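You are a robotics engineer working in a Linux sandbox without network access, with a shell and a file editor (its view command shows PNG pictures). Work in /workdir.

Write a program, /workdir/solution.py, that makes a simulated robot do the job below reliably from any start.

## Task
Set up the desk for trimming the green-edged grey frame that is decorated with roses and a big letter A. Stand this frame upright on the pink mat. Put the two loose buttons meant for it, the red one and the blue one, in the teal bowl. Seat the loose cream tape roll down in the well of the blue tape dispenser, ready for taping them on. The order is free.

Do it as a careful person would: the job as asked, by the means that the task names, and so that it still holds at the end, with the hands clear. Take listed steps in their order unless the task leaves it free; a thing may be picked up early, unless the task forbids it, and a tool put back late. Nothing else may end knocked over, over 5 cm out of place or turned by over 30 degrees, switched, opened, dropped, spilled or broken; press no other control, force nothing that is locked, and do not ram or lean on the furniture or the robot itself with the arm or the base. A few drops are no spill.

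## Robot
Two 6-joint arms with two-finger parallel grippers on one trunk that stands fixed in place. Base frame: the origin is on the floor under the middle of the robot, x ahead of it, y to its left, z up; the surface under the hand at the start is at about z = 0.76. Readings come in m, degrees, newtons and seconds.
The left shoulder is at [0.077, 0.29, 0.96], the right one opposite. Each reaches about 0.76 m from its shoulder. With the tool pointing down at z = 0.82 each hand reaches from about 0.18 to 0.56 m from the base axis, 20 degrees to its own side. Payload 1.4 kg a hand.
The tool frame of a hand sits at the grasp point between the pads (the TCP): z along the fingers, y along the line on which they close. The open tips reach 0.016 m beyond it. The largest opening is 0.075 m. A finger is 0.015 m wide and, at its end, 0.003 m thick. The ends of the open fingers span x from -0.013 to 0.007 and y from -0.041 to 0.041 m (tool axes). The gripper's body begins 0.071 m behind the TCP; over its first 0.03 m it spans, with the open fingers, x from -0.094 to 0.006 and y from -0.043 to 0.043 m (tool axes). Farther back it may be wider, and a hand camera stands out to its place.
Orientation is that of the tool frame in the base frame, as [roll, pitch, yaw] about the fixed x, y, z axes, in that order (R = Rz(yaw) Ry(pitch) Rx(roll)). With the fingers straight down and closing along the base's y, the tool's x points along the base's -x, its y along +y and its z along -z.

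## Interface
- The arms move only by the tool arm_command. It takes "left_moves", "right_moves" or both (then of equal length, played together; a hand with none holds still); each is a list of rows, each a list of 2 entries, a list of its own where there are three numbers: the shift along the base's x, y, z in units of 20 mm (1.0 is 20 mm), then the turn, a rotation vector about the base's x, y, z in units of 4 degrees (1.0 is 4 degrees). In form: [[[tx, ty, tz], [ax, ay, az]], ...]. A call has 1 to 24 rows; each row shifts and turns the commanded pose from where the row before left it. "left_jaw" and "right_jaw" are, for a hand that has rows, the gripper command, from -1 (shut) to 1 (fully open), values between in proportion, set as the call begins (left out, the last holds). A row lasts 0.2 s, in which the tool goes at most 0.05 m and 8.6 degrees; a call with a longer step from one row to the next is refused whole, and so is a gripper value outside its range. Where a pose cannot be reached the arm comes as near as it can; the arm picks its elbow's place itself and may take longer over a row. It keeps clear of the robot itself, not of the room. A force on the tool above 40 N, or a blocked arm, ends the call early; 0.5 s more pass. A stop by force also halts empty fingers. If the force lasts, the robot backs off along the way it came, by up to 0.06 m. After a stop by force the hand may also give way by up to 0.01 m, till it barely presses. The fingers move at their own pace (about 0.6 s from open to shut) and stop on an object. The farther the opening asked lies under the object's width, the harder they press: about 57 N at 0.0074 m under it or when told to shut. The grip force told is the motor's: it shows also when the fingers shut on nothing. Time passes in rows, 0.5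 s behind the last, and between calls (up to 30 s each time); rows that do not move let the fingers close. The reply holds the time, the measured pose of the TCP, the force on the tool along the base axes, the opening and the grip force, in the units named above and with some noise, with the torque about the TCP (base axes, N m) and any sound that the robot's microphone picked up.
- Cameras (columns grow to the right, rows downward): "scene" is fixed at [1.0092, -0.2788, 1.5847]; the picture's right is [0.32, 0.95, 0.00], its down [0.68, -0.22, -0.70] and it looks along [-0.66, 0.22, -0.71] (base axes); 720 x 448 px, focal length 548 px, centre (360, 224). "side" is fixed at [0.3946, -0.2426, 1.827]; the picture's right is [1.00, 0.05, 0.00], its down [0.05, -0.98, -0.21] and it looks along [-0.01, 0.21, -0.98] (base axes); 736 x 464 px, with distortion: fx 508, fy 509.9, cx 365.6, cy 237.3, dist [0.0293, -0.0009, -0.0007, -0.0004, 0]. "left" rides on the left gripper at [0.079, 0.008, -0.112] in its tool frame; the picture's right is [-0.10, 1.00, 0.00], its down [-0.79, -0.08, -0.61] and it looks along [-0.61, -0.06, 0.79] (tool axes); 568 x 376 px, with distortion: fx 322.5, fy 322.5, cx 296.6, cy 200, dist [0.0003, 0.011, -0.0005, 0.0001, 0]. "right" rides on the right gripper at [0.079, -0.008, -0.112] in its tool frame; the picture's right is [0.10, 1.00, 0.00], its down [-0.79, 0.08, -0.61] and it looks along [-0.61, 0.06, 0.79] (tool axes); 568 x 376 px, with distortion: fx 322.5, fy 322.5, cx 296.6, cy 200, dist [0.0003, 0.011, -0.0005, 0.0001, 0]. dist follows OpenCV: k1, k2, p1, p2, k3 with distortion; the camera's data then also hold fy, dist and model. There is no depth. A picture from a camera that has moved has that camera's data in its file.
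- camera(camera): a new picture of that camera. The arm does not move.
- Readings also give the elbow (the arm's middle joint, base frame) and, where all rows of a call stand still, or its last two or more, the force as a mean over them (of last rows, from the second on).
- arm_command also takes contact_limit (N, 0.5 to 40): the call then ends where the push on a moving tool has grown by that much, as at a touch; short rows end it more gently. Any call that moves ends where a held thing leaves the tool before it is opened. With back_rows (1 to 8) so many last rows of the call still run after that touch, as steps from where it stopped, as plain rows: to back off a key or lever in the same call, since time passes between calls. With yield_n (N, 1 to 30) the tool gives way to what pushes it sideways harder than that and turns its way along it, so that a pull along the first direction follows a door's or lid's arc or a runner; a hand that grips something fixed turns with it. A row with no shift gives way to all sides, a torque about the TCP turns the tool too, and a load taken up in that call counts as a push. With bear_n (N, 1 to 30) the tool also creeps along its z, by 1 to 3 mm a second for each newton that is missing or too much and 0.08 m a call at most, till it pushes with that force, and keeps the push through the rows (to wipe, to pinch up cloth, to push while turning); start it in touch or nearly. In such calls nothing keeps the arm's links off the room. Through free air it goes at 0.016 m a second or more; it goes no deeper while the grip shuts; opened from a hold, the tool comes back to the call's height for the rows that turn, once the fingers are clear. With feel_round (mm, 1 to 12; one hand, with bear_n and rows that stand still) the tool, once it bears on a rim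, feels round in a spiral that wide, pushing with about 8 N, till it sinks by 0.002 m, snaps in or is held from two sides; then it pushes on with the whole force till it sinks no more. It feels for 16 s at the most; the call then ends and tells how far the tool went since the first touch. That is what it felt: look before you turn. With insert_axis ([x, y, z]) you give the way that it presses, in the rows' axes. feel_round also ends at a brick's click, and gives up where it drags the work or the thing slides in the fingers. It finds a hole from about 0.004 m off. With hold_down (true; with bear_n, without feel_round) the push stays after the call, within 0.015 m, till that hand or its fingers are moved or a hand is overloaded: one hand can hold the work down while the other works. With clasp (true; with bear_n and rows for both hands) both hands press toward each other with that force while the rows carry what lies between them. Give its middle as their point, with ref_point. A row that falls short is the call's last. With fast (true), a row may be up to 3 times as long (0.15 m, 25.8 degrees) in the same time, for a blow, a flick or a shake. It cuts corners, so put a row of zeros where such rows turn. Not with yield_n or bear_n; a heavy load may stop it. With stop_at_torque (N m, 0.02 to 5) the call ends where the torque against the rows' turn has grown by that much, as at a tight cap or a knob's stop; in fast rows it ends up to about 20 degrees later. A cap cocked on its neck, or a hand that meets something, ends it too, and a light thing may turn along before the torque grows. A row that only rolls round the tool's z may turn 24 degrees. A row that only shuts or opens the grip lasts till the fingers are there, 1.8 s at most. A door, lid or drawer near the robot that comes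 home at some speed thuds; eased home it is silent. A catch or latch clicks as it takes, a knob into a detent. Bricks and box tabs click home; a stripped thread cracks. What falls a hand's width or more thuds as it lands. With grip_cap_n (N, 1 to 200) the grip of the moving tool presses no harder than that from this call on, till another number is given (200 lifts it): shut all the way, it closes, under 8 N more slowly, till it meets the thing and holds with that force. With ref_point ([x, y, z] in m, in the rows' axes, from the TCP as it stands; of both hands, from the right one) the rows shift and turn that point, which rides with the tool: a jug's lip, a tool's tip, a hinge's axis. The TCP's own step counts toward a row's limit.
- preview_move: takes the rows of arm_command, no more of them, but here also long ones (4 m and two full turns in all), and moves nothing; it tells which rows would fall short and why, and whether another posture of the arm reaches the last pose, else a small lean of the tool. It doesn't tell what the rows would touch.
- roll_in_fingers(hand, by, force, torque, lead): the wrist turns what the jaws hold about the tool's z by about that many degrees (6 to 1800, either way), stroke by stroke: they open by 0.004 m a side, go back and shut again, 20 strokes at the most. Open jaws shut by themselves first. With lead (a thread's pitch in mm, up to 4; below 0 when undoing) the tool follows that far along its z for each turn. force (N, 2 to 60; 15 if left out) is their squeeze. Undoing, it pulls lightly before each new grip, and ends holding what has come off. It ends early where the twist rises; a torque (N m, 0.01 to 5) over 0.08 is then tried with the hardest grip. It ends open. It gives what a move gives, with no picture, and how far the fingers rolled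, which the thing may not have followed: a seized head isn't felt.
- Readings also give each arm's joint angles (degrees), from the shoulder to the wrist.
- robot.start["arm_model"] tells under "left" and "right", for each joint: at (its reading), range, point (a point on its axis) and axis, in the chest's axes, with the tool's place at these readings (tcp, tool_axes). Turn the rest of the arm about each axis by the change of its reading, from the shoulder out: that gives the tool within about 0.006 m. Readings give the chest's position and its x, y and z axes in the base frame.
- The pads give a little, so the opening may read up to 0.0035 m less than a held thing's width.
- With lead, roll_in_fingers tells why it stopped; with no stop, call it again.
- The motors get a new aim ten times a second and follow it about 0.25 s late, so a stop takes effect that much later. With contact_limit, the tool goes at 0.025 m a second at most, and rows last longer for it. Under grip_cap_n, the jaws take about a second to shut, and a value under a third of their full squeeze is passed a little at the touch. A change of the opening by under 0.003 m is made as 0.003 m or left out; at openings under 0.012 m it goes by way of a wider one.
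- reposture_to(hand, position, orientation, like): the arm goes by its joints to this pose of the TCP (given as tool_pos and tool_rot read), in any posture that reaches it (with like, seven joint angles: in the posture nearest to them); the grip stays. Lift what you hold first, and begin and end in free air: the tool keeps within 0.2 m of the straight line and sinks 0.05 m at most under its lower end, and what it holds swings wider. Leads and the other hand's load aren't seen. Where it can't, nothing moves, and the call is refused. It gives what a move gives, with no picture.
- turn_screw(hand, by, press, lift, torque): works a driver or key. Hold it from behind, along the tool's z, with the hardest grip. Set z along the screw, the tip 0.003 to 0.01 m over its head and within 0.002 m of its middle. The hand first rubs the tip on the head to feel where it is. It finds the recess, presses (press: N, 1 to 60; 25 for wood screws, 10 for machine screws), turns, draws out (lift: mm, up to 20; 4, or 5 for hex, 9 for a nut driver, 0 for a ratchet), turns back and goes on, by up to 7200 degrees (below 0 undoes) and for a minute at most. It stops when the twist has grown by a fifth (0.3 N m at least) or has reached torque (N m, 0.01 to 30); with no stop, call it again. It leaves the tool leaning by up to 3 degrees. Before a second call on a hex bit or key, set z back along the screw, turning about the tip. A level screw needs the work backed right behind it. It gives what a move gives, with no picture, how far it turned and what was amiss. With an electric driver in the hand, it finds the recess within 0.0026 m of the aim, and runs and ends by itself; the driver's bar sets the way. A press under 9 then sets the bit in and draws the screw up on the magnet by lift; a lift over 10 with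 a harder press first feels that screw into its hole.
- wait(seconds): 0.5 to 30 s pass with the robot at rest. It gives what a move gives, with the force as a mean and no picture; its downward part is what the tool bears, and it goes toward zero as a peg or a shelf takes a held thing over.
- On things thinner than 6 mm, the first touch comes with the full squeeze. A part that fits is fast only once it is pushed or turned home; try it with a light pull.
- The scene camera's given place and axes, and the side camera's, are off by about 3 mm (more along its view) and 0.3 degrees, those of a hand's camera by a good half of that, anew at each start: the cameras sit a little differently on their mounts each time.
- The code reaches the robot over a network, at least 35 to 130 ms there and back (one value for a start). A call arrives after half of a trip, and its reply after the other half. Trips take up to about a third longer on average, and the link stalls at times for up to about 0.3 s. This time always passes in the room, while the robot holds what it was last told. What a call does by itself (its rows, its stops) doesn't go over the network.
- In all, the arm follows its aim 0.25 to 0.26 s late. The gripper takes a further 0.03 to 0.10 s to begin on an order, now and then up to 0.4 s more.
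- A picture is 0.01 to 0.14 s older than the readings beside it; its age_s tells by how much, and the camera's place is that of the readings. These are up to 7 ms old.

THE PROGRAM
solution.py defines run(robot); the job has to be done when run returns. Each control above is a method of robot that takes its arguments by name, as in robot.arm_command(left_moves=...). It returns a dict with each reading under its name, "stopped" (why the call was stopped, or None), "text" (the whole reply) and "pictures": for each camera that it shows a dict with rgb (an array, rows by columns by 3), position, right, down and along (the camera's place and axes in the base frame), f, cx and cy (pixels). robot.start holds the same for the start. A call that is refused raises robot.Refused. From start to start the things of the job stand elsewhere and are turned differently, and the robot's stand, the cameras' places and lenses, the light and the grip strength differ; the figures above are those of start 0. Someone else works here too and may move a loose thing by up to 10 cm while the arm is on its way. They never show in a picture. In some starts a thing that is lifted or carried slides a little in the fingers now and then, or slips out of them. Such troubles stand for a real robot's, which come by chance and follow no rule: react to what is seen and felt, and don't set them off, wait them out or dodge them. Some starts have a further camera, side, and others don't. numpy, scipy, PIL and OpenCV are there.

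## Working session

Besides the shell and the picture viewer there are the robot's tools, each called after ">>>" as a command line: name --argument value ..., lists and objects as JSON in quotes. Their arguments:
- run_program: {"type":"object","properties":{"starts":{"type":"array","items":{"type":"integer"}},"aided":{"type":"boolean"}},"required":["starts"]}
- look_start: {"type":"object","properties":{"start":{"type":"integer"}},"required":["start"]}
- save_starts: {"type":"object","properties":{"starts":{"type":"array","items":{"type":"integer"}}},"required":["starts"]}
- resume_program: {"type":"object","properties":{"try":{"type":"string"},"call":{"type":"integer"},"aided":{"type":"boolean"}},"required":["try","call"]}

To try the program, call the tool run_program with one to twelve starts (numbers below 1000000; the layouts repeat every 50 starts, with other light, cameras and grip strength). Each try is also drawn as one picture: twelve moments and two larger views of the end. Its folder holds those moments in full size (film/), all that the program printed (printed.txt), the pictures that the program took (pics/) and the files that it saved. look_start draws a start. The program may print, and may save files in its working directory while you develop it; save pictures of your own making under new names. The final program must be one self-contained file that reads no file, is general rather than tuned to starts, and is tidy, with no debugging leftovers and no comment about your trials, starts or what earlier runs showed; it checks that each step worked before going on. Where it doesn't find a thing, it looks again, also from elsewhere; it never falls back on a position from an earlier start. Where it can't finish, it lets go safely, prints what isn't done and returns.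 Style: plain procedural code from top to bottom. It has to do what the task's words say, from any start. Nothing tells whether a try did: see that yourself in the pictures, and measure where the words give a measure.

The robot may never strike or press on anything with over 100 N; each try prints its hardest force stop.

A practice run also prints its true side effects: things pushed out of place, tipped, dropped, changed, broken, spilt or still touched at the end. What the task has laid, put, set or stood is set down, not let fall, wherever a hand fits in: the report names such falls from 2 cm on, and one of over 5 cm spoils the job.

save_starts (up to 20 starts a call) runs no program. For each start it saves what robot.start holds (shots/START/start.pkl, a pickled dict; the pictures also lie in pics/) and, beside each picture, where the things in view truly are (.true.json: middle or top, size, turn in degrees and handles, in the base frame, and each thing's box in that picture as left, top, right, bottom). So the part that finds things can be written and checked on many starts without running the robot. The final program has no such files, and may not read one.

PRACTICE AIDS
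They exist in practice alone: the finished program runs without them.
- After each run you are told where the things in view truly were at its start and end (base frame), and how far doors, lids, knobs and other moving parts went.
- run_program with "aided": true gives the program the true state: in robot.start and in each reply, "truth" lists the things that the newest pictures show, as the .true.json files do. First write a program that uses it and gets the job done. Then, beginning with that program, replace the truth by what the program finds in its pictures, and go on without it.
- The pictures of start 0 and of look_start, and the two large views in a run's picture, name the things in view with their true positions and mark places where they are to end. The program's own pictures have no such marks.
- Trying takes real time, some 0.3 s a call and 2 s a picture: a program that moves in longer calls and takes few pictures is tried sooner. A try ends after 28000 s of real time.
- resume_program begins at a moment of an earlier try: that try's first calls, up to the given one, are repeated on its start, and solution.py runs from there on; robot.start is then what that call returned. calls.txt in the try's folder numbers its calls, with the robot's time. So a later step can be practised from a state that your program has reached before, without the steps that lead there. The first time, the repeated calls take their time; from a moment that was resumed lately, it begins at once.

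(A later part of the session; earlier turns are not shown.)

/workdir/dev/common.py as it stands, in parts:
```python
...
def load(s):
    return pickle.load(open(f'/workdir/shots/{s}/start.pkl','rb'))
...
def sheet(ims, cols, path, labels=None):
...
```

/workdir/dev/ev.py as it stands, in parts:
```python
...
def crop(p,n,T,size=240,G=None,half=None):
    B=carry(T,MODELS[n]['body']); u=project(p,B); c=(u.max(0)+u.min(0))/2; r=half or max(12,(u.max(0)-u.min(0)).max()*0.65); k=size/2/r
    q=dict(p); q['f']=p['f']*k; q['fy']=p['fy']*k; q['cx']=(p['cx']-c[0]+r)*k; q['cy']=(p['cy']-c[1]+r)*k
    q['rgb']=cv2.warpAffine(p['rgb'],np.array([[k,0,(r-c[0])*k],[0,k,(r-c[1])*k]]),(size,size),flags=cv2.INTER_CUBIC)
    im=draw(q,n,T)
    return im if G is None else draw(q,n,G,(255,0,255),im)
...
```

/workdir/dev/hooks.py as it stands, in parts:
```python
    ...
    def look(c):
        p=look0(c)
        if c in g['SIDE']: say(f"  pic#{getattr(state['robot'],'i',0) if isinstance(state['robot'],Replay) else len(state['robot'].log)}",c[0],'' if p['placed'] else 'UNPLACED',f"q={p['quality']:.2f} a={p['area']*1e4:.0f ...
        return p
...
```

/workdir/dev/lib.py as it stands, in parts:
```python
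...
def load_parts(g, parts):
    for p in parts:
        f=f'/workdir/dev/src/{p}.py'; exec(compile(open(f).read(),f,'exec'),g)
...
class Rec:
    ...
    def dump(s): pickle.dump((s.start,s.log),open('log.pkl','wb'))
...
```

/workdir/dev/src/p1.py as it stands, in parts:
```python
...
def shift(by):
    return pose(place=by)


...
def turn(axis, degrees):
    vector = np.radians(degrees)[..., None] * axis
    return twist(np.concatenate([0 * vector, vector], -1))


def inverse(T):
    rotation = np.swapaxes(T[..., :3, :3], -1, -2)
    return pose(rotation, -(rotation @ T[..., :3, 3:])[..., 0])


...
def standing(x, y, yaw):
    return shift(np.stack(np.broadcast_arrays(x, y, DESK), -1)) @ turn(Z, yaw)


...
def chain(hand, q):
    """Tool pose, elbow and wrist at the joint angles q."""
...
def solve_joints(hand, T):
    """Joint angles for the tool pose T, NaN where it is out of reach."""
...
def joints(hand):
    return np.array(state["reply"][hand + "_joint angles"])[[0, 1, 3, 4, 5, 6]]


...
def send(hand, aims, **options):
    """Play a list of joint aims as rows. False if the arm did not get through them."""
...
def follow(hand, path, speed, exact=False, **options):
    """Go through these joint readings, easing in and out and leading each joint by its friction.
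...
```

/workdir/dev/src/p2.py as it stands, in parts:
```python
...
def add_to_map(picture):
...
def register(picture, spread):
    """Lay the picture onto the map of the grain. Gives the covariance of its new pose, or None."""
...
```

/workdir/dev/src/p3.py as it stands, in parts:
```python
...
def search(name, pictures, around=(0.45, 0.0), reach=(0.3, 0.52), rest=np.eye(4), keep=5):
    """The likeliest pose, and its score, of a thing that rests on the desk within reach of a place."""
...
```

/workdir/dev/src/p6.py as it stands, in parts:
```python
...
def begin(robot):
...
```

```bash
cd /workdir/dev; cat > t30.py <<'E'
from lib import *
g=globals(); load_parts(g,['p1'])
run=sys.argv[1]; a,b=int(sys.argv[2]),int(sys.argv[3])
start,log=pickle.load(open(f'/workdir/runs/{run}/log.pkl','rb'))
J=lambda r,h: np.array(r[h+'_joint angles'])[[0,1,3,4,5,6]]
aim={h:chain(h,J(start,h))[0] for h in SIDE}; prev={h:J(start,h) for h in SIDE}; paim=dict(prev)
for i,(n,kw,r) in enumerate(log,1):
    if n!='arm_command': continue
    h='left' if 'left_moves' in kw else 'right'
    for s,t in kw[h+'_moves']:
        T=aim[h].copy(); T[:3,3]+=np.array(s)*0.02; T[:3,:3]=Rotation.from_rotvec(np.radians(np.array(t)*4)).as_matrix()@T[:3,:3]; aim[h]=T
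    q=J(r,h); qa=solve_joints(h,aim[h])
    if a<=i<=b: print(i,h[0],'q',q.round(),'daim',(qa-paim[h]).round(2),'dq',(q-prev[h]).round(2),'aim-q',(qa-q).round(2),'mm',((aim[h][:3,3]-chain(h,q)[0][:3,3])*1e3).round(1),r[h+'_contact_force'],'STOP' if r['stopped'] else '')
    if r['stopped']:
        aim[h]=chain(h,q)[0]; qa=q
        if a<=i<=b: print('   ',r['stopped'])
    prev[h]=q; paim[h]=qa
E
python3 t30.py 009_start4 24 86 | cut -c1-260
```

```text
24 r q [ 36.  48.  56.  60.  84. -24.] daim [ 86.59  57.88 -22.81 -20.71  -6.06 -24.49] dq [ 86.3  58.3 -24.2 -19.5  -6.2 -24.1] aim-q [ 0.17  0.03  0.59 -0.88 -0.11 -0.26] mm [ 0.   2.  -2.7] [-10.6, -6.5, -2.4] 
25 r q [ 42.  52.  56.  58.  84. -26.] daim [ 6.34  4.31 -1.56 -1.48 -0.48 -1.7 ] dq [ 6.3  3.5 -0.2 -2.1 -0.2 -1.7] aim-q [ 0.21  0.84 -0.77 -0.26 -0.39 -0.26] mm [ 0.5  4.2 -3.3] [-3.4, -4.2, -0.9] 
26 r q [ 43.  52.  56.  58.  84. -26.] daim [0. 0. 0. 0. 0. 0.] dq [0.1 0.1 0.  0.  0.  0. ] aim-q [ 0.11  0.74 -0.77 -0.26 -0.39 -0.26] mm [ 1.2  3.7 -2.5] [-2.7, -3.2, -0.4] 
28 r q [ 42.  47.  54.  66.  83. -26.] daim [-1.22 -6.62 -1.89  8.31 -0.22 -0.93] dq [-0.9 -5.3 -1.6  7.5 -0.3 -0.8] aim-q [-0.22 -0.58 -1.06  0.55 -0.32 -0.4 ] mm [2.7 0.8 9.5] [0.0, 0.8, -1.7] 
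29 r q [ 42.  47.  54.  66.  83. -26.] daim [0. 0. 0. 0. 0. 0.] dq [0. 0. 0. 0. 0. 0.] aim-q [-0.22 -0.58 -1.06  0.55 -0.32 -0.4 ] mm [2.7 0.8 9.5] [0.0, 1.2, -2.3] 
30 r q [ 39.  45.  73.  37. 100.  13.] daim [ -2.39  -1.7   19.55 -29.58  17.58  40.16] dq [ -2.5  -1.7  18.3 -28.6  16.6  39.2] aim-q [-0.11 -0.58  0.19 -0.43  0.66  0.56] mm [ 3.  -0.8  4.6] [3.1, 3.7, -0.5] 
31 r q [ 39.  45.  73.  37. 100.  13.] daim [0. 0. 0. 0. 0. 0.] dq [0.  0.  0.1 0.  0.  0. ] aim-q [-0.11 -0.58  0.09 -0.43  0.66  0.56] mm [ 3.4 -0.4  5.2] [3.5, 3.0, 0.4] 
33 r q [ 39.  49.  71.  35. 100.  12.] daim [-0.57  5.14 -2.69 -2.46 -0.23 -1.34] dq [-0.6  3.8 -2.  -2.2  0.2 -0.4] aim-q [-0.07  0.77 -0.6  -0.68  0.23 -0.38] mm [ 4.2  1.3 -2.7] [-3.1, -2.9, 0.3] 
34 r q [38. 54. 67. 33. 99. 12.] daim [-0.31  5.84 -4.51 -1.73 -1.05 -0.46] dq [-0.1  5.7 -4.2 -2.4 -0.7 -0.6] aim-q [-0.29  0.91 -0.91 -0.02 -0.12 -0.24] mm [ 3.4 -0.6 -3.4] [-5.3, -3.9, 0.3] 
35 r q [38. 54. 67. 33. 99. 12.] daim [0. 0. 0. 0. 0. 0.] dq [0. 0. 0. 0. 0. 0.] aim-q [-0.29  0.91 -0.91 -0.02 -0.12 -0.24] mm [ 3.4 -0.6 -3.4] [-4.9, -3.3, 1.8] 
37 r q [ 38.  55.  66.  33. 100.  12.] daim [-0.22  0.25 -0.52  1.41  0.57 -0.19] dq [-0.1  0.2 -0.4  0.6  0.2 -0.2] aim-q [-0.41  0.96 -1.03  0.79  0.25 -0.23] mm [ 2.5 -4.1 -4. ] [-2.3, -1.6, 1.0] 
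38 r q [ 38.  55.  65.  34. 100.  12.] daim [0. 0. 0. 0. 0. 0.] dq [ 0.   0.4 -0.9  0.9  0.   0. ] aim-q [-0.41  0.56 -0.13 -0.11  0.25 -0.23] mm [ 2.5 -4.1 -4.2] [-3.2, -2.1, 0.6] 
39 r q [38. 52. 60. 43. 99. 12.] daim [ 0.19 -4.03 -6.44  9.52 -0.18 -0.1 ] dq [-0.1 -2.8 -5.2  8.8 -0.1  0. ] aim-q [-0.12 -0.67 -1.36  0.61  0.17 -0.33] mm [ 5.1  1.6 12.9] [-0.5, 0.1, -2.5] 
40 r q [ 31.  40.  76.  42. 107.  25.] daim [ -7.04 -11.51  16.3   -1.94   7.48  14.38] dq [ -6.9 -12.1  15.9  -1.5   7.2  13.5] aim-q [-0.26 -0.08 -0.96  0.17  0.46  0.55] mm [ 5.3 -0.6  5.8] [6.0, 3.9, 0.1] 
41 r q [ 31.  40.  76.  42. 107.  25.] daim [0. 0. 0. 0. 0. 0.] dq [0. 0. 0. 0. 0. 0.] aim-q [-0.26 -0.08 -0.96  0.17  0.46  0.55] mm [ 5.3 -0.6  5.8] [4.4, 3.7, -0.4] 
43 r q [ 32.  40.  75.  42. 107.  26.] daim [ 0.63  0.97 -0.31 -0.12  0.46  0.99] dq [ 0.2  0.2 -0.6  0.4  0.5  1.2] aim-q [ 0.16  0.68 -0.67 -0.34  0.41  0.34] mm [ 3.1  2.4 -1.6] [-3.4, -2.9, -0.6] 
44 r q [ 32.  40.  76.  41. 107.  26.] daim [-0.05  0.17  0.76 -0.52 -0.18 -0.82] dq [ 0.   0.   0.4 -0.7 -0.1 -0.4] aim-q [ 0.11  0.85 -0.32 -0.16  0.33 -0.08] mm [ 0.8  0.4 -5. ] [-0.1, 0.3, 1.4] 
45 r q [ 32.  41.  76.  41. 107.  26.] daim [-0.05  0.17  0.12  0.73  0.19  0.78] dq [0.  0.2 0.5 0.2 0.2 0.3] aim-q [ 0.06  0.81 -0.69  0.37  0.32  0.4 ] mm [ 0.7  0.3 -3.3] [-4.2, -2.7, 0.1] 
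46 r q [ 32.  41.  75.  42. 107.  26.] daim [-0.05 -0.63 -1.18 -0.07 -0.58 -0.42] dq [-0.1  0.  -1.4  0.6  0.   0. ] aim-q [ 0.11  0.18 -0.47 -0.29 -0.26 -0.02] mm [2.  3.2 1.2] [2.9, 1.7, 0.1] 
47 r q [ 32.  40.  76.  41. 107.  26.] daim [ 0.2  -0.63  1.82 -1.12 -0.41 -0.42] dq [ 0.3 -0.1  1.3 -0.9 -0.4 -0.1] aim-q [ 0.01 -0.36  0.05 -0.51 -0.27 -0.34] mm [1.6 1.8 3.1] [3.9, 2.7, 0.0] 
48 r q [ 32.  41.  78.  40. 107.  26.] daim [-0.65  2.46  2.89 -4.32  0.96 -0.01] dq [-0.2  0.1  1.3 -1.3  0.   0. ] aim-q [-0.44  2.    1.64 -3.53  0.69 -0.35] mm [  4.4  -4.3 -21.2] [-1.8, 0.2, -0.2] STOP
    stopped in row 5 (right hand): the force on the tool changed by as much as was asked; the commanded pose now lies on the row's line, as far along as the tool got
49 r q [ 32.  41.  78.  40. 107.  26.] daim [ 0.  0.  0. -0.  0. -0.] dq [0. 0. 0. 0. 0. 0.] aim-q [ 0.  0.  0. -0.  0. -0.] mm [0. 0. 0.] [-1.1, -0.9, 0.0] 
51 r q [ 32.  42.  79.  36. 107.  26.] daim [ 0.34  2.12  1.91 -3.56  0.52 -0.98] dq [ 0.2  1.5  1.6 -3.3  0.1 -0.6] aim-q [ 0.14  0.62  0.31 -0.26  0.42 -0.38] mm [-1.6 -1.3 -6.2] [1.4, 0.7, 2.1] 
52 r q [ 32.  43.  80.  35. 107.  25.] daim [-0.3   1.13  1.47 -2.55  0.07 -0.05] dq [-0.1  0.5  1.1 -1.3  0.  -0.2] aim-q [-0.06  1.25  0.68 -1.51  0.49 -0.23] mm [  0.5  -2.1 -12. ] [-2.0, -1.5, -0.1] STOP
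    stopped in row 7 (right hand): the force on the tool changed by as much as was asked; the commanded pose now lies on the row's line, as far along as the tool got
53 r q [ 32.  43.  80.  36. 107.  25.] daim [-0.39  1.74 -1.02 -1.2  -0.04 -0.12] dq [ 0.2  0.  -0.1  0.3  0.3  0.1] aim-q [-0.59  1.74 -0.92 -1.5  -0.34 -0.22] mm [ 8.2  0.1 -8.5] [1.1, 0.1, -0.1] STOP
    stopped in row 2 (right hand): the force on the tool changed by as much as was asked; the commanded pose now lies on the row's line, as far along as the tool got
54 r q [ 32.  43.  80.  35. 107.  26.] daim [ 0.07  0.28  1.85 -2.25 -0.49  0.56] dq [ 0.   0.   0.3 -0.3  0.   0.1] aim-q [ 0.07  0.28  1.55 -1.95 -0.49  0.46] mm [-2.1  1.4 -8.6] [2.3, 2.7, 3.4] 
55 r q [ 32.  43.  80.  35. 107.  26.] daim [0. 0. 0. 0. 0. 0.] dq [ 0.   0.   0.  -0.1  0.   0. ] aim-q [ 0.07  0.28  1.55 -1.85 -0.49  0.46] mm [-2.4  1.2 -8.7] [2.6, 0.5, 3.2] 
57 r q [ 32.  41.  75.  43. 107.  26.] daim [-0.22 -3.05 -7.6   9.93  0.12  0.47] dq [-0.1 -1.6 -5.7  7.9 -0.2  0.6] aim-q [-0.05 -1.17 -0.35  0.18 -0.18  0.33] mm [ 2.3  1.7 11.2] [-0.4, -0.5, -3.1] 
58 r q [ 32.  41.  75.  43. 107.  26.] daim [0. 0. 0. 0. 0. 0.] dq [0. 0. 0. 0. 0. 0.] aim-q [-0.05 -1.17 -0.35  0.18 -0.18  0.33] mm [ 2.3  1.7 11.2] [0.3, -0.1, -3.0] 
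60 r q [ 32.  40.  76.  42. 107.  25.] daim [ 0.51 -0.46  1.83 -2.05  0.84 -1.48] dq [ 0.2 -0.5  0.8 -1.3  0.3 -1. ] aim-q [ 0.26 -1.13  0.68 -0.57  0.37 -0.16] mm [-0.1  1.2  6.4] [4.7, 2.2, 0.3] 
61 r q [ 32.  40.  76.  42. 107.  26.] daim [-0.04  0.16  0.23 -0.09 -0.36  0.7 ] dq [ 0.2 -0.1  0.6 -0.2  0.1  0.5] aim-q [ 0.02 -0.86  0.32 -0.46 -0.09  0.05] mm [1.2 1.2 5.8] [4.9, 3.0, -1.2] 
62 r q [ 32.  40.  76.  42. 107.  25.] daim [-0.62  0.56 -1.17  0.45 -0.56 -0.85] dq [-0.3  0.1 -0.6  0.2 -0.2 -0.6] aim-q [-0.3  -0.4  -0.25 -0.2  -0.44 -0.21] mm [2.9 0.1 4.6] [0.8, 1.4, -0.8] 
63 r q [ 32.  40.  76.  42. 107.  25.] daim [ 0.36  0.16  0.94 -0.35  0.04  0.94] dq [ 0.   0.   0.2 -0.1 -0.2  0.4] aim-q [ 0.05 -0.23  0.49 -0.45 -0.2   0.33] mm [-0.7  1.  -0.3] [1.0, -0.6, 0.6] 
64 r q [ 32.  42.  79.  37. 107.  25.] daim [ 0.26  1.9   3.3  -4.67  0.85 -0.5 ] dq [ 0.2  1.2  3.1 -4.2  0.4 -0.1] aim-q [ 0.12  0.47  0.69 -0.92  0.25 -0.07] mm [-0.9 -0.3 -6.4] [-0.6, 0.1, 1.0] 
65 r q [ 32.  42.  79.  37. 107.  25.] daim [0. 0. 0. 0. 0. 0.] dq [0. 0. 0. 0. 0. 0.] aim-q [ 0.12  0.47  0.69 -0.92  0.25 -0.07] mm [-0.9 -0.3 -6.4] [0.4, 0.2, 1.4] 
67 r q [ 32.  43.  78.  37. 107.  26.] daim [-0.86  1.26 -1.3  -0.7  -0.75  0.77] dq [-0.4  1.4 -0.6 -0.7 -0.1  0.3] aim-q [-0.34  0.33 -0.01 -0.92 -0.4   0.4 ] mm [ 3.5  0.4 -2. ] [-7.2, -6.0, 0.2] 
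68 r q [ 32.  43.  78.  37. 107.  26.] daim [-0.02  0.71  2.16 -2.11 -0.19  0.1 ] dq [ 0.   0.2  0.1 -0.1 -0.1  0. ] aim-q [-0.36  0.84  2.05 -2.93 -0.49  0.5 ] mm [ -0.3  -1.7 -14.9] [-3.2, -1.6, 0.1] STOP
    stopped in row 4 (right hand): the force on the tool changed by as much as was asked; the commanded pose now lies on the row's line, as far along as the tool got
69 r q [ 32.  44.  79.  35. 107.  26.] daim [-0.43  1.63  0.66 -1.96 -0.28 -0.33] dq [-0.2  0.6  0.6 -1.7  0.   0. ] aim-q [-0.23  1.03  0.06 -0.26 -0.28 -0.33] mm [-0.8 -2.2 -8.7] [-0.2, -0.2, 1.2] 
70 r q [ 32.  44.  79.  35. 107.  26.] daim [0. 0. 0. 0. 0. 0.] dq [0.  0.1 0.  0.  0.  0. ] aim-q [-0.23  0.93  0.06 -0.26 -0.28 -0.33] mm [-0.6 -2.  -7.9] [-0.3, 0.6, 0.8] 
72 r q [ 31.  42.  73.  43. 106.  25.] daim [-0.59 -3.62 -6.38  8.3  -1.11 -0.64] dq [-0.5 -1.5 -6.2  7.9 -0.7 -0.4] aim-q [-0.32 -1.19 -0.12  0.14 -0.69 -0.57] mm [ 2.  -0.2 10.2] [-0.2, 0.1, -2.3] 
73 r q [ 31.  42.  73.  43. 106.  25.] daim [0. 0. 0. 0. 0. 0.] dq [0. 0. 0. 0. 0. 0.] aim-q [-0.32 -1.19 -0.12  0.14 -0.69 -0.57] mm [ 2.  -0.2 10.2] [-0.6, 0.4, -2.3] 
75 r q [ 31.  41.  76.  41. 106.  25.] daim [ 0.7  -1.81  4.19 -3.02 -0.57 -0.7 ] dq [ 0.3 -1.8  3.2 -2.1 -0.7 -0.6] aim-q [ 0.08 -1.2   0.87 -0.79 -0.56 -0.67] mm [-0.5  1.9  5.9] [4.8, 3.1, 0.0] 
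76 r q [ 31.  41.  80.  36. 106.  24.] daim [-0.17  2.56  3.29 -4.84  0.51 -0.1 ] dq [-0.1  0.7  3.8 -5.1  0.  -0.5] aim-q [ 0.    0.66  0.37 -0.53 -0.05 -0.27] mm [-1.1 -0.7 -6.8] [-0.1, 0.1, 1.6] 
77 r q [ 31.  41.  80.  36. 106.  24.] daim [0. 0. 0. 0. 0. 0.] dq [0. 0. 0. 0. 0. 0.] aim-q [ 0.    0.66  0.37 -0.53 -0.05 -0.27] mm [-1.1 -0.7 -6.8] [0.1, 0.8, 1.3] 
79 r q [ 31.  42.  79.  35. 106.  24.] daim [ 0.29  1.05 -1.16 -0.08  0.45  0.96] dq [ 0.1  1.  -0.3 -0.2  0.   0.4] aim-q [ 0.19  0.71 -0.5  -0.41  0.4   0.29] mm [ 2.2  2.2 -2.7] [-3.8, -3.8, 0.7] 
80 r q [ 31.  43.  80.  34. 106.  25.] daim [ 0.06  0.89  1.93 -1.92  0.13 -0.4 ] dq [ 0.1  1.   0.9 -1.9  0.3  0.1] aim-q [ 0.15  0.6   0.53 -0.42  0.23 -0.21] mm [-2.6 -1.  -7.1] [-1.0, -0.5, 1.3] 
81 r q [ 31.  43.  80.  34. 106.  25.] daim [0. 0. 0. 0. 0. 0.] dq [0. 0. 0. 0. 0. 0.] aim-q [ 0.15  0.6   0.53 -0.42  0.23 -0.21] mm [-2.6 -1.  -7.1] [-0.8, -0.4, 1.7] 
83 r q [ 31.  43.  80.  33. 106.  24.] daim [0. 0. 0. 0. 0. 0.] dq [ 0.  -0.1  0.2 -0.4  0.1 -0.1] aim-q [ 0.15  0.7   0.33 -0.02  0.13 -0.11] mm [-3.3 -1.1 -7.4] [0.2, -0.2, 1.7] 
84 r q [ 33.  35.  83.  39. 107.  26.] daim [ 1.84 -9.69  3.    6.28  1.01  2.08] dq [ 1.8 -8.1  2.7  6.1  0.8  1.7] aim-q [ 0.19 -0.89  0.63  0.16  0.34  0.27] mm [-2.5 -0.8  3.7] [4.4, 2.0, 0.0] 
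85 r q [ 33.  35.  83.  39. 107.  26.] daim [0. 0. 0. 0. 0. 0.] dq [0. 0. 0. 0. 0. 0.] aim-q [ 0.19 -0.89  0.63  0.16  0.34  0.27] mm [-2.5 -0.8  3.7] [4.0, 2.2, 0.2] 
```

```bash
cd /workdir/dev; python3 - <<'E'
import pickle
start,log=pickle.load(open('/workdir/runs/009_start4/log.pkl','rb'))
n,kw,r=log[47]; print(kw); print({k:v for k,v in r.items() if k not in('truth','pictures')})
n,kw,r=log[48]; print(r['text'])
E
cat ../runs/009_start4/calls.txt | sed -n 44,52p | cut -c1-300; ls ../runs/009_start4; du -sh ../runs/009_start4; df -h /workdir
```

```text
{'right_moves': [[[0.0003860450125514614, -0.017085389462840467, -0.07455626916556546], [-0.019377459736222114, 0.018476032160150754, -0.008916589855295183]], [[8.68891329441901e-05, -0.034565899580714377, -0.1490231899094807], [-0.0387416999189862, 0.036966538265827825, -0.01779550201538026]], [[-0.001591969152320294, -0.052754634690126145, -0.22331644564796416], [-0.05810279786330436, 0.0555852246874354, -0.026556791326645336]], [[-0.0037864776203683226, -0.05264588432609546, -0.2233158443433525], [-0.05844692786236268, 0.05727298778842724, -0.025743534040603276]], [[0.025187219681288564, -0.07437704957525965, -0.21363991548647432], [-0.045474878065923804, 0.006545645359729656, -0.04591161659048441]], [[0.04418313220012349, -0.08777056320227808, -0.20736446448715307], [-0.03731646046957296, -0.025684188223244617, -0.058707260386196836]], [[0.03203318582913339, -0.0654899068040872, -0.21614412124357774], [-0.03897041732418445, -0.026699812604155475, -0.0440257664101611]], [[0.013292238563353265, -0.028173794063743318, -0.14969954898941817], [-0.024488036495274385, -0.01693550943612445, -0.019122135523411313]], [[0.0033762204651205385, -0.0082779859777872, -0.07596539424636894], [-0.003044014824341416, -0.0028971192885436227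, -0.005218888499885645]], [[0.0, 0.0, 0.0], [0.0, 0.0, 0.0]]], 'contact_limit': 8}
{'stopped': "stopped in row 5 (right hand): the force on the tool changed by as much as was asked; the commanded pose now lies on the row's line, as far along as the tool got", 'text': "time: 106.1\nleft_tool_pos: [0.2316, 0.5043, 1.1297]\nleft_tool_rot: [-179.9, 29.6, -129.9]\nleft_contact_force: [0.7, 0.1, 0.0]\nleft_torque: [-0.03, 0.03, 0.01]\nleft_finger_gap: 0.0749\nleft_grasp_force: 0.1\nleft_joint angles: [-50.1, -9.5, 0.0, 79.5, 80.3, 89.9, 0.0]\nleft_elbow: [0.0449, 0.2819, 1.2201]\nright_tool_pos: [0.492, -0.0686, 0.8621]\nright_tool_rot: [-175.1, 27.1, -176.5]\nright_contact_force: [-1.8, 0.2, -0.2]\nright_torque: [-0.01, -0.03, -0.04]\nright_finger_gap: 0.018\nright_grasp_force: 52.3\nright_joint angles: [31.6, 40.6, 0.0, 77.5, 39.8, 106.8, 26.1]\nright_elbow: [0.2233, -0.1989, 1.16]\nright joints allow a turn about the tool's z of: [90.0, -150.0]\nchest position: [-0.0001, -0.0, 0.9601]\nchest axes: [[1.0, 0.0, 0.0], [0.0, 1.0, 0.0], [0.0, 0.0, 1.0]]\nstopped in row 5 (right hand): the force on the tool changed by as much as was asked; the commanded pose now lies on the row's line, as far along as the tool got", 'time': 106.1, 'left_tool_pos': [0.2316, 0.5043, 1.1297], 'left_tool_rot': [-179.9, 29.6, -129.9], 'left_contact_force': [0.7, 0.1, 0.0], 'left_torque': [-0.03, 0.03, 0.01], 'left_finger_gap': 0.0749, 'left_grasp_force': 0.1, 'left_joint angles': [-50.1, -9.5, 0.0, 79.5, 80.3, 89.9, 0.0], 'left_elbow': [0.0449, 0.2819, 1.2201], 'right_tool_pos': [0.492, -0.0686, 0.8621], 'right_tool_rot': [-175.1, 27.1, -176.5], 'right_contact_force': [-1.8, 0.2, -0.2], 'right_torque': [-0.01, -0.03, -0.04], 'right_finger_gap': 0.018, 'right_grasp_force': 52.3, 'right_joint angles':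 [31.6, 40.6, 0.0, 77.5, 39.8, 106.8, 26.1], 'right_elbow': [0.2233, -0.1989, 1.16], "right joints allow a turn about the tool's z of": [90.0, -150.0], 'chest position': [-0.0001, -0.0, 0.9601], 'chest axes': [[1.0, 0.0, 0.0], [0.0, 1.0, 0.0], [0.0, 0.0, 1.0]], 'stopped in row 5 (right hand)': "the force on the tool changed by as much as was asked; the commanded pose now lies on the row's line, as far along as the tool got"}
time: 106.9
left_tool_pos: [0.2316, 0.5043, 1.1297]
left_tool_rot: [-179.9, 29.6, -129.9]
left_contact_force: [0.5, -0.1, 0.3]
left_mean force: [-0.03, -0.39, 0.18]
left_torque: [0.01, 0.0, -0.01]
left_finger_gap: 0.0749
left_grasp_force: 0.1
left_joint angles: [-50.1, -9.5, 0.0, 79.5, 80.3, 89.9, 0.1]
left_elbow: [0.0449, 0.2819, 1.2201]
right_tool_pos: [0.492, -0.0686, 0.8621]
right_tool_rot: [-175.1, 27.1, -176.5]
right_contact_force: [-1.1, -0.9, 0.0]
right_mean force: [-0.7, -0.84, 0.04]
right_torque: [-0.03, -0.01, -0.02]
right_finger_gap: 0.018
right_grasp_force: 52.1
right_joint angles: [31.6, 40.6, 0.0, 77.5, 39.8, 106.8, 26.1]
right_elbow: [0.2233, -0.1989, 1.16]
right joints allow a turn about the tool's z of: [90.0, -150.0]
chest position: [-0.0001, -0.0, 0.9601]
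chest axes: [[1.0, 0.0, 0.0], [0.0, 1.0, 0.0], [0.0, 0.0, 1.0]]
44 100.2 s arm_command
45 101.6 s arm_command
46 103.1 s arm_command
47 104.5 s arm_command
48 106.1 s arm_command
49 106.9 s arm_command
50 107.0 s camera
51 109.1 s arm_command
52 111.1 s arm_command
calls.txt
film
film.png
log.pkl
pics
printed.txt
say.txt
solution.py
source.py
141M	../runs/009_start4
Filesystem      Size  Used Avail Use% Mounted on
/dev/vda        252G  2.6G   79G   4% /
```

```bash
cd /workdir/dev; cat > exp1.py <<'E'
from lib import *
def dev_run(robot):
    g={}; load_parts(g,['p1','p2','p3','p4','p5','p6']); globals().update(g)
    robot=Rec(robot); begin(robot)
    out=[]
    def go(h,aims,tag):
        send(h,np.array(aims)); out.append((tag,h,arms[h]['aim'].copy(),joints(h),state['reply'][h+'_tool_pos'],state['reply'][h+'_tool_rot'],state['reply'][h+'_contact_force'],state['reply'][h+'_torque']))
    follow('left',[PARK],0.2)
    h='right'
    for q0 in ([20,30,85,45,100,20],[10,5,125,35,90,0]):
        q0=np.array(q0,float)
        follow(h,[q0],0.15)
        for j in (1,2,3,4):
            for d in [0.3]*5+[-0.3]*9+[0.3]*4 if j>1 else [0.4]*4+[-0.4]*9+[0.4]*5:
                a=arms[h]['aim']+d*np.eye(6)[j]; go(h,[a,a],f'j{j}')
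        for k in range(8):
            a=q0+rng.normal(size=6)*0.5
            amp=np.array([0.6,1.6,1.2,0.9,0.9,0.9])
            go(h,[a+amp*s for s in [1,1,-0.85,-0.85,0.7,0.7,-0.58,-0.58,0.46,0.46,-0.35,-0.35,0.25,0.25,-0.15,-0.15,0,0]],'dither')
    pickle.dump(out,open('out.pkl','wb'))
E
cp ../solution.py wrapper.py; cat > ../solution.py <<'E'
import sys; sys.path.insert(0,'/workdir/dev')
from exp1 import dev_run
def run(robot): dev_run(robot)
E
```

```text
(no output)
```

>>> run_program --starts '[4]' --aided true

```text
start 4: the program ran to its end; ended at 214 s after 163 calls; force stops 0; side effects: none; picture: runs/010_start4/film.png
truly, at the start (base frame, m): decorated letter frame middle [0.444, 0.298, 0.829], turned 5.0 degrees; pink craft mat middle [0.708, 0.0, 0.761], turned -103.0 degrees; button middle [0.364, 0.187, 0.762], turned -71.0 degrees; bead bowl middle [0.485, -0.264, 0.783], turned -107.0 degrees; button middle [0.358, -0.088, 0.762], turned 49.0 degrees; tape roll middle [0.434, 0.071, 0.785], turned 157.0 degrees; tape dispenser well top [0.507, -0.06, 0.77], turned -90.0 degrees; tape strip middle [0.465, -0.06, 0.816], turned -90.0 degrees; tape dispenser middle [0.5, -0.06, 0.788], turned -90.0 degrees; frame strut middle [0.436, 0.345, 0.8], turned to 59.5 degrees (shut 0.0, open 60.0); chipboard scrap middle [0.59, -0.201, 0.761], turned -65.0 degrees; middle desk drawer middle [0.481, 0.0, 0.653], slid to 0.0 (shut 0.0, open 0.32); rubber stamp middle [0.6, 0.44, 0.774], turned -90.0 degrees; left desk drawer middle [0.482, 0.55, 0.653], slid to 0.0 (shut 0.0, open 0.32); chipboard scrap middle [0.582, -0.33, 0.761], turned -20.0 degrees; wooden plaque middle [0.615, 0.56, 0.766], turned -87.0 degrees
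truly, at the end (base frame, m): decorated letter frame middle [0.444, 0.298, 0.829], turned 5.0 degrees; pink craft mat middle [0.708, 0.0, 0.761], turned -103.0 degrees; button middle [0.364, 0.187, 0.762], turned -71.0 degrees; bead bowl middle [0.485, -0.264, 0.783], turned -107.0 degrees; button middle [0.358, -0.088, 0.762], turned 49.0 degrees; tape roll middle [0.434, 0.071, 0.785], turned 157.0 degrees; tape dispenser well top [0.507, -0.06, 0.77], turned -90.0 degrees; tape strip middle [0.465, -0.06, 0.816], turned -90.0 degrees; tape dispenser middle [0.5, -0.06, 0.788], turned -90.0 degrees; chipboard scrap middle [0.59, -0.201, 0.761], turned -65.0 degrees; chipboard scrap middle [0.582, -0.33, 0.761], turned -20.0 degrees; hole press lever middle [0.616, -0.41, 0.895], turned to -0.0 degrees (shut 0.0, open 30.0); self-adhesive rose middle [0.67, -0.28, 0.766], turned -16.0 degrees; waxed backing card middle [0.68, -0.258, 0.76], turned -98.0 degrees; middle desk drawer middle [0.481, 0.0, 0.653], slid to 0.0 (shut 0.0, open 0.32); self-adhesive rose middle [0.69, -0.235, 0.766], turned -53.0 degrees
truly, parts that move: frame strut turns from 0 (shut) to 60 (open) degrees: 59.5 at the start, 59.5 to 59.5 on the way, 59.5 at the end; middle desk drawer slides from 0 (shut) to 320 (open) mm: 0 at the start, 0 to 0 on the way, 0 at the end; left desk drawer slides from 0 (shut) to 320 (open) mm: 0 at the start, 0 to 0 on the way, 0 at the end; hole press lever turns from 0 (shut) to 30 (open) degrees: -0 at the start, -0 to -0 on the way, -0 at the end; hole press pin slides from 0 (shut) to 22 (open) mm: -0 at the start, -0 to -0 on the way, -0 at the end
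```

```bash
cd /workdir/dev; python3 - <<'E'
from lib import *
out=pickle.load(open('/workdir/runs/010_start4/out.pkl','rb'))
last=None;row=[]
for tag,h,a,q,p,r,F,Tq in out:
    if tag!='dither':
        j=int(tag[1])
        if tag!=last: print(); print(tag,end=': ')
        print(f'{a[j]-q[j]:.1f}',end=' ')
    else:
        if tag!=last: print()
        print('dither',(a-q).round(2),F)
    last=tag
E
```

```text
j1: 0.8 0.4 0.4 0.2 -0.1 -0.5 -0.9 -1.1 -0.8 -0.9 -1.1 -1.3 -0.8 -0.3 0.1 0.4 0.4 0.6 
j2: 0.2 0.2 0.1 0.2 -0.0 -0.2 -0.2 -0.5 -0.5 -0.3 -0.3 -0.3 -0.4 -0.7 -0.4 -0.1 0.1 -0.3 
j3: -0.0 0.4 0.2 0.1 0.4 0.1 -0.2 -0.1 -0.4 -0.2 -0.5 -0.5 -0.8 -0.8 -0.5 -0.2 0.1 0.3 
j4: 0.3 0.3 0.4 0.5 0.4 0.1 -0.1 -0.1 -0.1 -0.4 -0.5 -0.3 -0.3 -0.5 -0.2 -0.0 0.2 0.2 
dither [-0.04  0.03  0.12 -0.05 -0.07  0.18] [0.7, -0.1, 0.6]
dither [ 0.15 -0.23 -0.15  0.07  0.09  0.22] [3.0, 1.2, 1.1]
dither [ 0.04 -0.21  0.08 -0.27  0.03 -0.06] [-0.7, 0.5, -0.4]
dither [-0.09 -0.48  0.04 -0.12  0.07 -0.12] [2.7, 1.1, 0.6]
dither [-0.15 -0.25  0.03 -0.26 -0.03 -0.19] [1.4, 1.5, 0.1]
dither [ 0.1  -0.5  -0.28  0.17  0.01  0.08] [0.3, 0.0, -0.4]
dither [ 0.17 -0.26  0.29 -0.15  0.27  0.26] [2.4, 0.9, 0.9]
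dither [ 0.07  0.19 -0.47  0.14  0.23  0.08] [-2.5, -0.9, -1.6]

j1: 0.1 0.5 0.6 0.5 0.1 -0.2 -0.3 -0.3 -0.7 -0.4 -0.4 -0.8 -0.4 -0.0 0.4 0.4 0.3 0.5 
j2: -0.1 0.1 -0.1 0.0 -0.1 -0.3 0.0 -0.3 -0.4 -0.5 -0.6 -0.1 -0.2 -0.4 -0.2 0.1 0.2 0.4 
j3: 0.2 0.5 0.3 0.5 0.8 0.5 0.2 -0.1 -0.0 -0.3 -0.4 -0.6 -0.2 -0.5 -0.2 -0.0 0.3 0.1 
j4: 0.2 0.2 0.5 0.8 0.1 -0.1 -0.4 -0.2 -0.5 -0.4 -0.3 -0.3 -0.6 -0.3 -0.1 0.2 0.2 0.4 
dither [-0.1  -0.14 -0.02 -0.   -0.1   0.03] [1.6, -1.8, -0.5]
dither [-0.04  0.1  -0.09 -0.45  0.01 -0.03] [0.7, 1.8, 0.1]
dither [-0.22 -0.08  0.17 -0.35  0.06  0.07] [2.7, 0.6, -0.3]
dither [-0.01  0.36 -0.48 -0.1  -0.07  0.24] [-0.4, -0.2, 0.6]
dither [ 0.   -0.31  0.11 -0.36  0.07  0.07] [1.5, 0.2, -0.8]
dither [-0.28  0.    0.19 -0.32 -0.19 -0.15] [0.3, -0.4, 1.0]
dither [-0.04  0.32 -0.51  0.05  0.02  0.24] [-3.1, -1.9, 0.7]
dither [ 0.06  0.29 -0.12 -0.07 -0.08  0.02] [0.6, 1.4, 1.2]
```

```bash
cd /workdir/dev; ls ../runs/009_start4/pics | sed -n 1,40p | tr '\n' ' '; cat ev.py common.py
```

```text
000_left.json 000_left.png 000_right.json 000_right.png 000_scene.json 000_scene.png 000_side.json 000_side.png 004_scene.json 004_scene.png 005_side.json 005_side.png 008_left.json 008_left.png 011_left.json 011_left.png 014_left.json 014_left.png 020_right.json 020_right.png 023_right.json 023_right.png 026_right.json 026_right.png 030_scene.json 030_scene.png 031_side.json 031_side.png 038_right.json 038_right.png 044_right.json 044_right.png 049_right.json 049_right.png 057_right.json 057_right.png 066_right.json 066_right.png 074_right.json 074_right.png from lib import *; import common as C
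load_parts(globals(),['p1','p2','p3','p4','p5','p6'])
def truths(T,red=None):
    N={t['name']:t for t in T}; out={}
    for n,k in (('frame','decorated letter frame'),('bowl','bead bowl'),('roll','tape roll')):
        if k in N: out[n]=standing(*N[k]['centre'][:2],N[k]['yaw'])
    if 'tape dispenser' in N: k=N['tape dispenser']; out['dispenser']=standing(*k['centre'][:2],k['yaw']+90)@shift(0.007*X)
    bs=sorted([t for t in T if t['name']=='button'],key=lambda t:-t['centre'][1])
    if len(bs)>=2: out['red button'],out['blue button']=[standing(*b['centre'][:2],0.) for b in (bs[0],bs[-1])]
    return out
def err(n,T,G):
    d=(T[:2,3]-G[:2,3])*1e3; a=np.degrees(untwist(inverse(G)@T)[5])
    if n=='roll': a=(a+90)%180-90
    if 'bowl' in n or 'button' in n: a=0
    return np.r_[d,a]
def draw(p,n,T,col=(0,255,255),im=None,k=1):
    im=cv2.resize(p['rgb'],None,fx=k,fy=k,interpolation=cv2.INTER_CUBIC) if im is None else im
    E=MODELS[n]['edges']; eye=carry(inverse(T),p['pose'][None,:3,3])[0]; c=((eye-E[:,:3])*E[:,6:9]).sum(1)/np.linalg.norm(eye); E=E[(c>E[:,9])&(c<E[:,10])]
    for u in project(p,carry(T,E[:,:3])): cv2.circle(im,tuple(np.rint((u+0.5)*k-0.5).astype(int).tolist()),1,col,-1)
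    return im
def crop(p,n,T,size=240,G=None,half=None):
    B=carry(T,MODELS[n]['body']); u=project(p,B); c=(u.max(0)+u.min(0))/2; r=half or max(12,(u.max(0)-u.min(0)).max()*0.65); k=size/2/r
    q=dict(p); q['f']=p['f']*k; q['fy']=p['fy']*k; q['cx']=(p['cx']-c[0]+r)*k; q['cy']=(p['cy']-c[1]+r)*k
    q['rgb']=cv2.warpAffine(p['rgb'],np.array([[k,0,(r-c[0])*k],[0,k,(r-c[1])*k]]),(size,size),flags=cv2.INTER_CUBIC)
    im=draw(q,n,T)
    return im if G is None else draw(q,n,G,(255,0,255),im)
if __name__=='__main__':
    cams=sys.argv[1].split(','); names=[n for n in MODELS if sys.argv[2]=='all' or n.split()[0] in sys.argv[2].split(',')]
    for s in map(int,sys.argv[3:]):
        V=pickle.load(open(f'/workdir/tmp/views{s}.pkl','rb')); P=[V[c] for c in cams]; G=truths(C.truth(s)); t=time.time(); R={}
        if s in (16,17,23): G['red button'],G['blue button']=G['blue button'],G['red button']
        for n in names:
            r=search(n,P); e=err(n,r[0][0],G[n]); bad=[sc for T,sc in r if np.abs(err(n,T,G[n])/[20,20,15]).max()>1]
            R[n]=(e,r[0][1],max(bad+[0]),r[0][0],G[n])
        pickle.dump((R,time.time()-t),open(f'/workdir/tmp/det{s}.pkl','wb'))
import pickle, json, glob, os
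import numpy as np, cv2
def load(s):
    return pickle.load(open(f'/workdir/shots/{s}/start.pkl','rb'))
def truth(s):
    out=[]
    for f in sorted(glob.glob(f'/workdir/shots/{s}/pics/*.true.json')):
        for t in json.load(open(f))['things']:
            t=dict(t); t.pop('box',None)
            if t not in out: out.append(t)
    return out
def sheet(ims, cols, path, labels=None):
    h=max(i.shape[0] for i in ims); w=max(i.shape[1] for i in ims)
    rows=(len(ims)+cols-1)//cols
    S=np.zeros((rows*h,cols*w,3),np.uint8)
    for k,i in enumerate(ims):
        i=np.ascontiguousarray(i).copy()
        if i.ndim==2: i=np.dstack([i]*3)
        if labels is not None: cv2.putText(i,str(labels[k]),(4,16),cv2.FONT_HERSHEY_SIMPLEX,0.55,(255,255,0),2)
        S[(k//cols)*h:(k//cols)*h+i.shape[0],(k%cols)*w:(k%cols)*w+i.shape[1]]=i
    cv2.imwrite(path,S[:,:,::-1])
def camR(p): return np.array([p['right'],p['down'],p['along']]).T
def proj(p,X,R=None,t=None):
    R=camR(p) if R is None else R; t=np.asarray(p['position']) if t is None else t
    c=(np.asarray(X,float)-t)@R
    x=c[...,0]/c[...,2]; y=c[...,1]/c[...,2]
    if 'dist' in p and p['dist'] is not None:
        k1,k2,p1,p2,k3=p['dist']; r2=x*x+y*y; g=1+k1*r2+k2*r2*r2+k3*r2**3
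        x,y=x*g+2*p1*x*y+p2*(r2+2*x*x), y*g+p1*(r2+2*y*y)+2*p2*x*y
    uv=np.stack([p['f']*x+p['cx'],p.get('fy',p['f'])*y+p['cy']],-1)
    uv[c[...,2]<0.01]=-1e4
    return uv
def deskframe(s):
    t=[t for t in truth(s) if t['name']=='tape dispenser'][0]
    a=np.radians(t['yaw']+90); R=np.array([[np.cos(a),-np.sin(a),0],[np.sin(a),np.cos(a),0],[0,0,1]])
    return R,np.array([t['centre'][0],t['centre'][1],0.76])
def ortho(p,fr,res=0.001,xr=(-0.27,0.40),yr=(-0.5,0.6),R=None,t=None):
    xs=np.arange(xr[0],xr[1],res); ys=np.arange(yr[0],yr[1],res)
    X,Y=np.meshgrid(xs,ys,indexing='ij')
    P=np.stack([X,Y,0*X],-1)@fr[0].T+fr[1]
    uv=proj(p,P,R,t).astype(np.float32)
    return cv2.remap(p['rgb'],uv[...,0],uv[...,1],cv2.INTER_CUBIC)
def plane_view(p,o,ex,ey,xr,yr,res=0.00025,grid=0.01):
    xs=np.arange(xr[0],xr[1],res); ys=np.arange(yr[1],yr[0],-res)
    X,Y=np.meshgrid(xs,ys)
    P=np.asarray(o)+X[...,None]*np.asarray(ex)+Y[...,None]*np.asarray(ey)
    uv=proj(p,P,p.get('R'),p.get('t')).astype(np.float32)
    im=cv2.remap(p['rgb'],uv[...,0],uv[...,1],cv2.INTER_CUBIC)
    if grid:
        for gx in np.arange(np.ceil(xr[0]/grid),xr[1]/grid):
            for gy in np.arange(np.ceil(yr[0]/grid),yr[1]/grid):
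                cv2.circle(im,(int(round((gx*grid-xr[0])/res)),int(round((yr[1]-gy*grid)/res))),2 if (gx==0 or gy==0) else 1,(0,255,255) if (gx==0 or gy==0) else (0,0,255),-1)
    return im
def ray(p,uv):
    R=p.get('R',camR(p)); d=R@np.array([(uv[0]-p['cx'])/p['f'],(uv[1]-p['cy'])/p.get('fy',p['f']),1]); return p.get('t',p['position']),d/np.linalg.norm(d)
def tri(obs):
    A=np.zeros((3,3)); b=np.zeros(3); rs=[ray(p,uv) for p,uv in obs]
    for t,d in rs: M=np.eye(3)-np.outer(d,d); A+=M; b+=M@t
    X=np.linalg.solve(A,b); return X,[round(1000*np.linalg.norm(np.cross(X-t,d)),1) for t,d in rs]
```

```bash
cd /workdir/dev; cat > pics.py <<'E'
from ev import *
class One:
    def __init__(s,start): s.start=start
    def camera(s,camera): return s.rep
def extract(run,upto=10**9):
    f=f'/workdir/tmp/pics_{run}.pkl'
    start,log=pickle.load(open(f'/workdir/runs/{run}/log.pkl','rb'))
    R=One(start); begin(R)
    if os.path.exists(f):
        out,extra,a=pickle.load(open(f,'rb')); state.update(extra); arms.update(a); return out
    out={}; n=0
    for i,(name,kw,r) in enumerate(log[:upto],1):
        if name!='camera': state['reply']=r; continue
        R.rep=r; c=kw['camera']; p=look(c)
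        if c=='scene' and 'scene' not in state['fixed']: state['fixed']['scene']=p['pose']; add_to_map(p)
        elif c=='side' and 'side' not in state['fixed']:
            register(p,np.array([0.006]*3+[0.01]*3)); state['fixed']['side']=p['pose']; add_to_map(p)
        elif c in SIDE and n<6: n+=1; add_to_map(p)
        p['truth']=r.get('truth'); p['reply']={k:v for k,v in state['reply'].items() if k not in ('pictures','truth')}
        if c in SIDE: p['tool']=p['pose']@inverse(arms[c]['mount']); p['gap']=gap(c)
        out[i]=p
    pickle.dump((out,{k:state[k] for k in ('map','weight','fixed')},arms),open(f,'wb')); return out
def offset(P):
    """scene-frame offset from truth, from the dispenser in the first survey"""
    first=list(P.values())[2:10]; T,_=search('dispenser',first); things['dispenser']=T
    t=[t for p in P.values() for t in p['truth'] or [] if t['name']=='tape dispenser'][0]
    return T@inverse(standing(*t['centre'][:2],t['yaw']+90)@shift(0.007*X))
def true_of(p,name):
    t=[t for t in p['truth'] if t['name']==name]
    return t[0] if t else None
E
cat > t31.py <<'E'
from pics import *
ims=[];lab=[]
for run,idx in (('009_start4',[42,50,56,66,71,86]),('009_start2',None)):
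    P=extract(run); W=offset(P); print(run,W[:3,3])
    if idx is None: idx=[i for i,p in P.items() if p['camera']=='left' and 0.016<p['gap']<0.0195][:10:2]; idx.append([i for i,p in P.items() if p['camera']=='left' and 0.035<p['gap']<0.037][0])
    for i in idx:
        p=P[i]; t=true_of(p,'tape roll'); G=W@shift(np.array(t['centre']))@turn(Z,t['yaw'])@shift(-ROLL_RADIUS*Z)
        ims.append(crop(p,'roll',G,size=320,half=100)); lab.append(i)
C.sheet(ims,4,'/workdir/tmp/s.png',lab)
E
time python3 t31.py
```

```text
009_start4 [-0.006  0.    -0.   ]
009_start2 [ 0.003 -0.005  0.   ]
real	1m44.993s
user	2m13.174s
sys	0m3.091s
```

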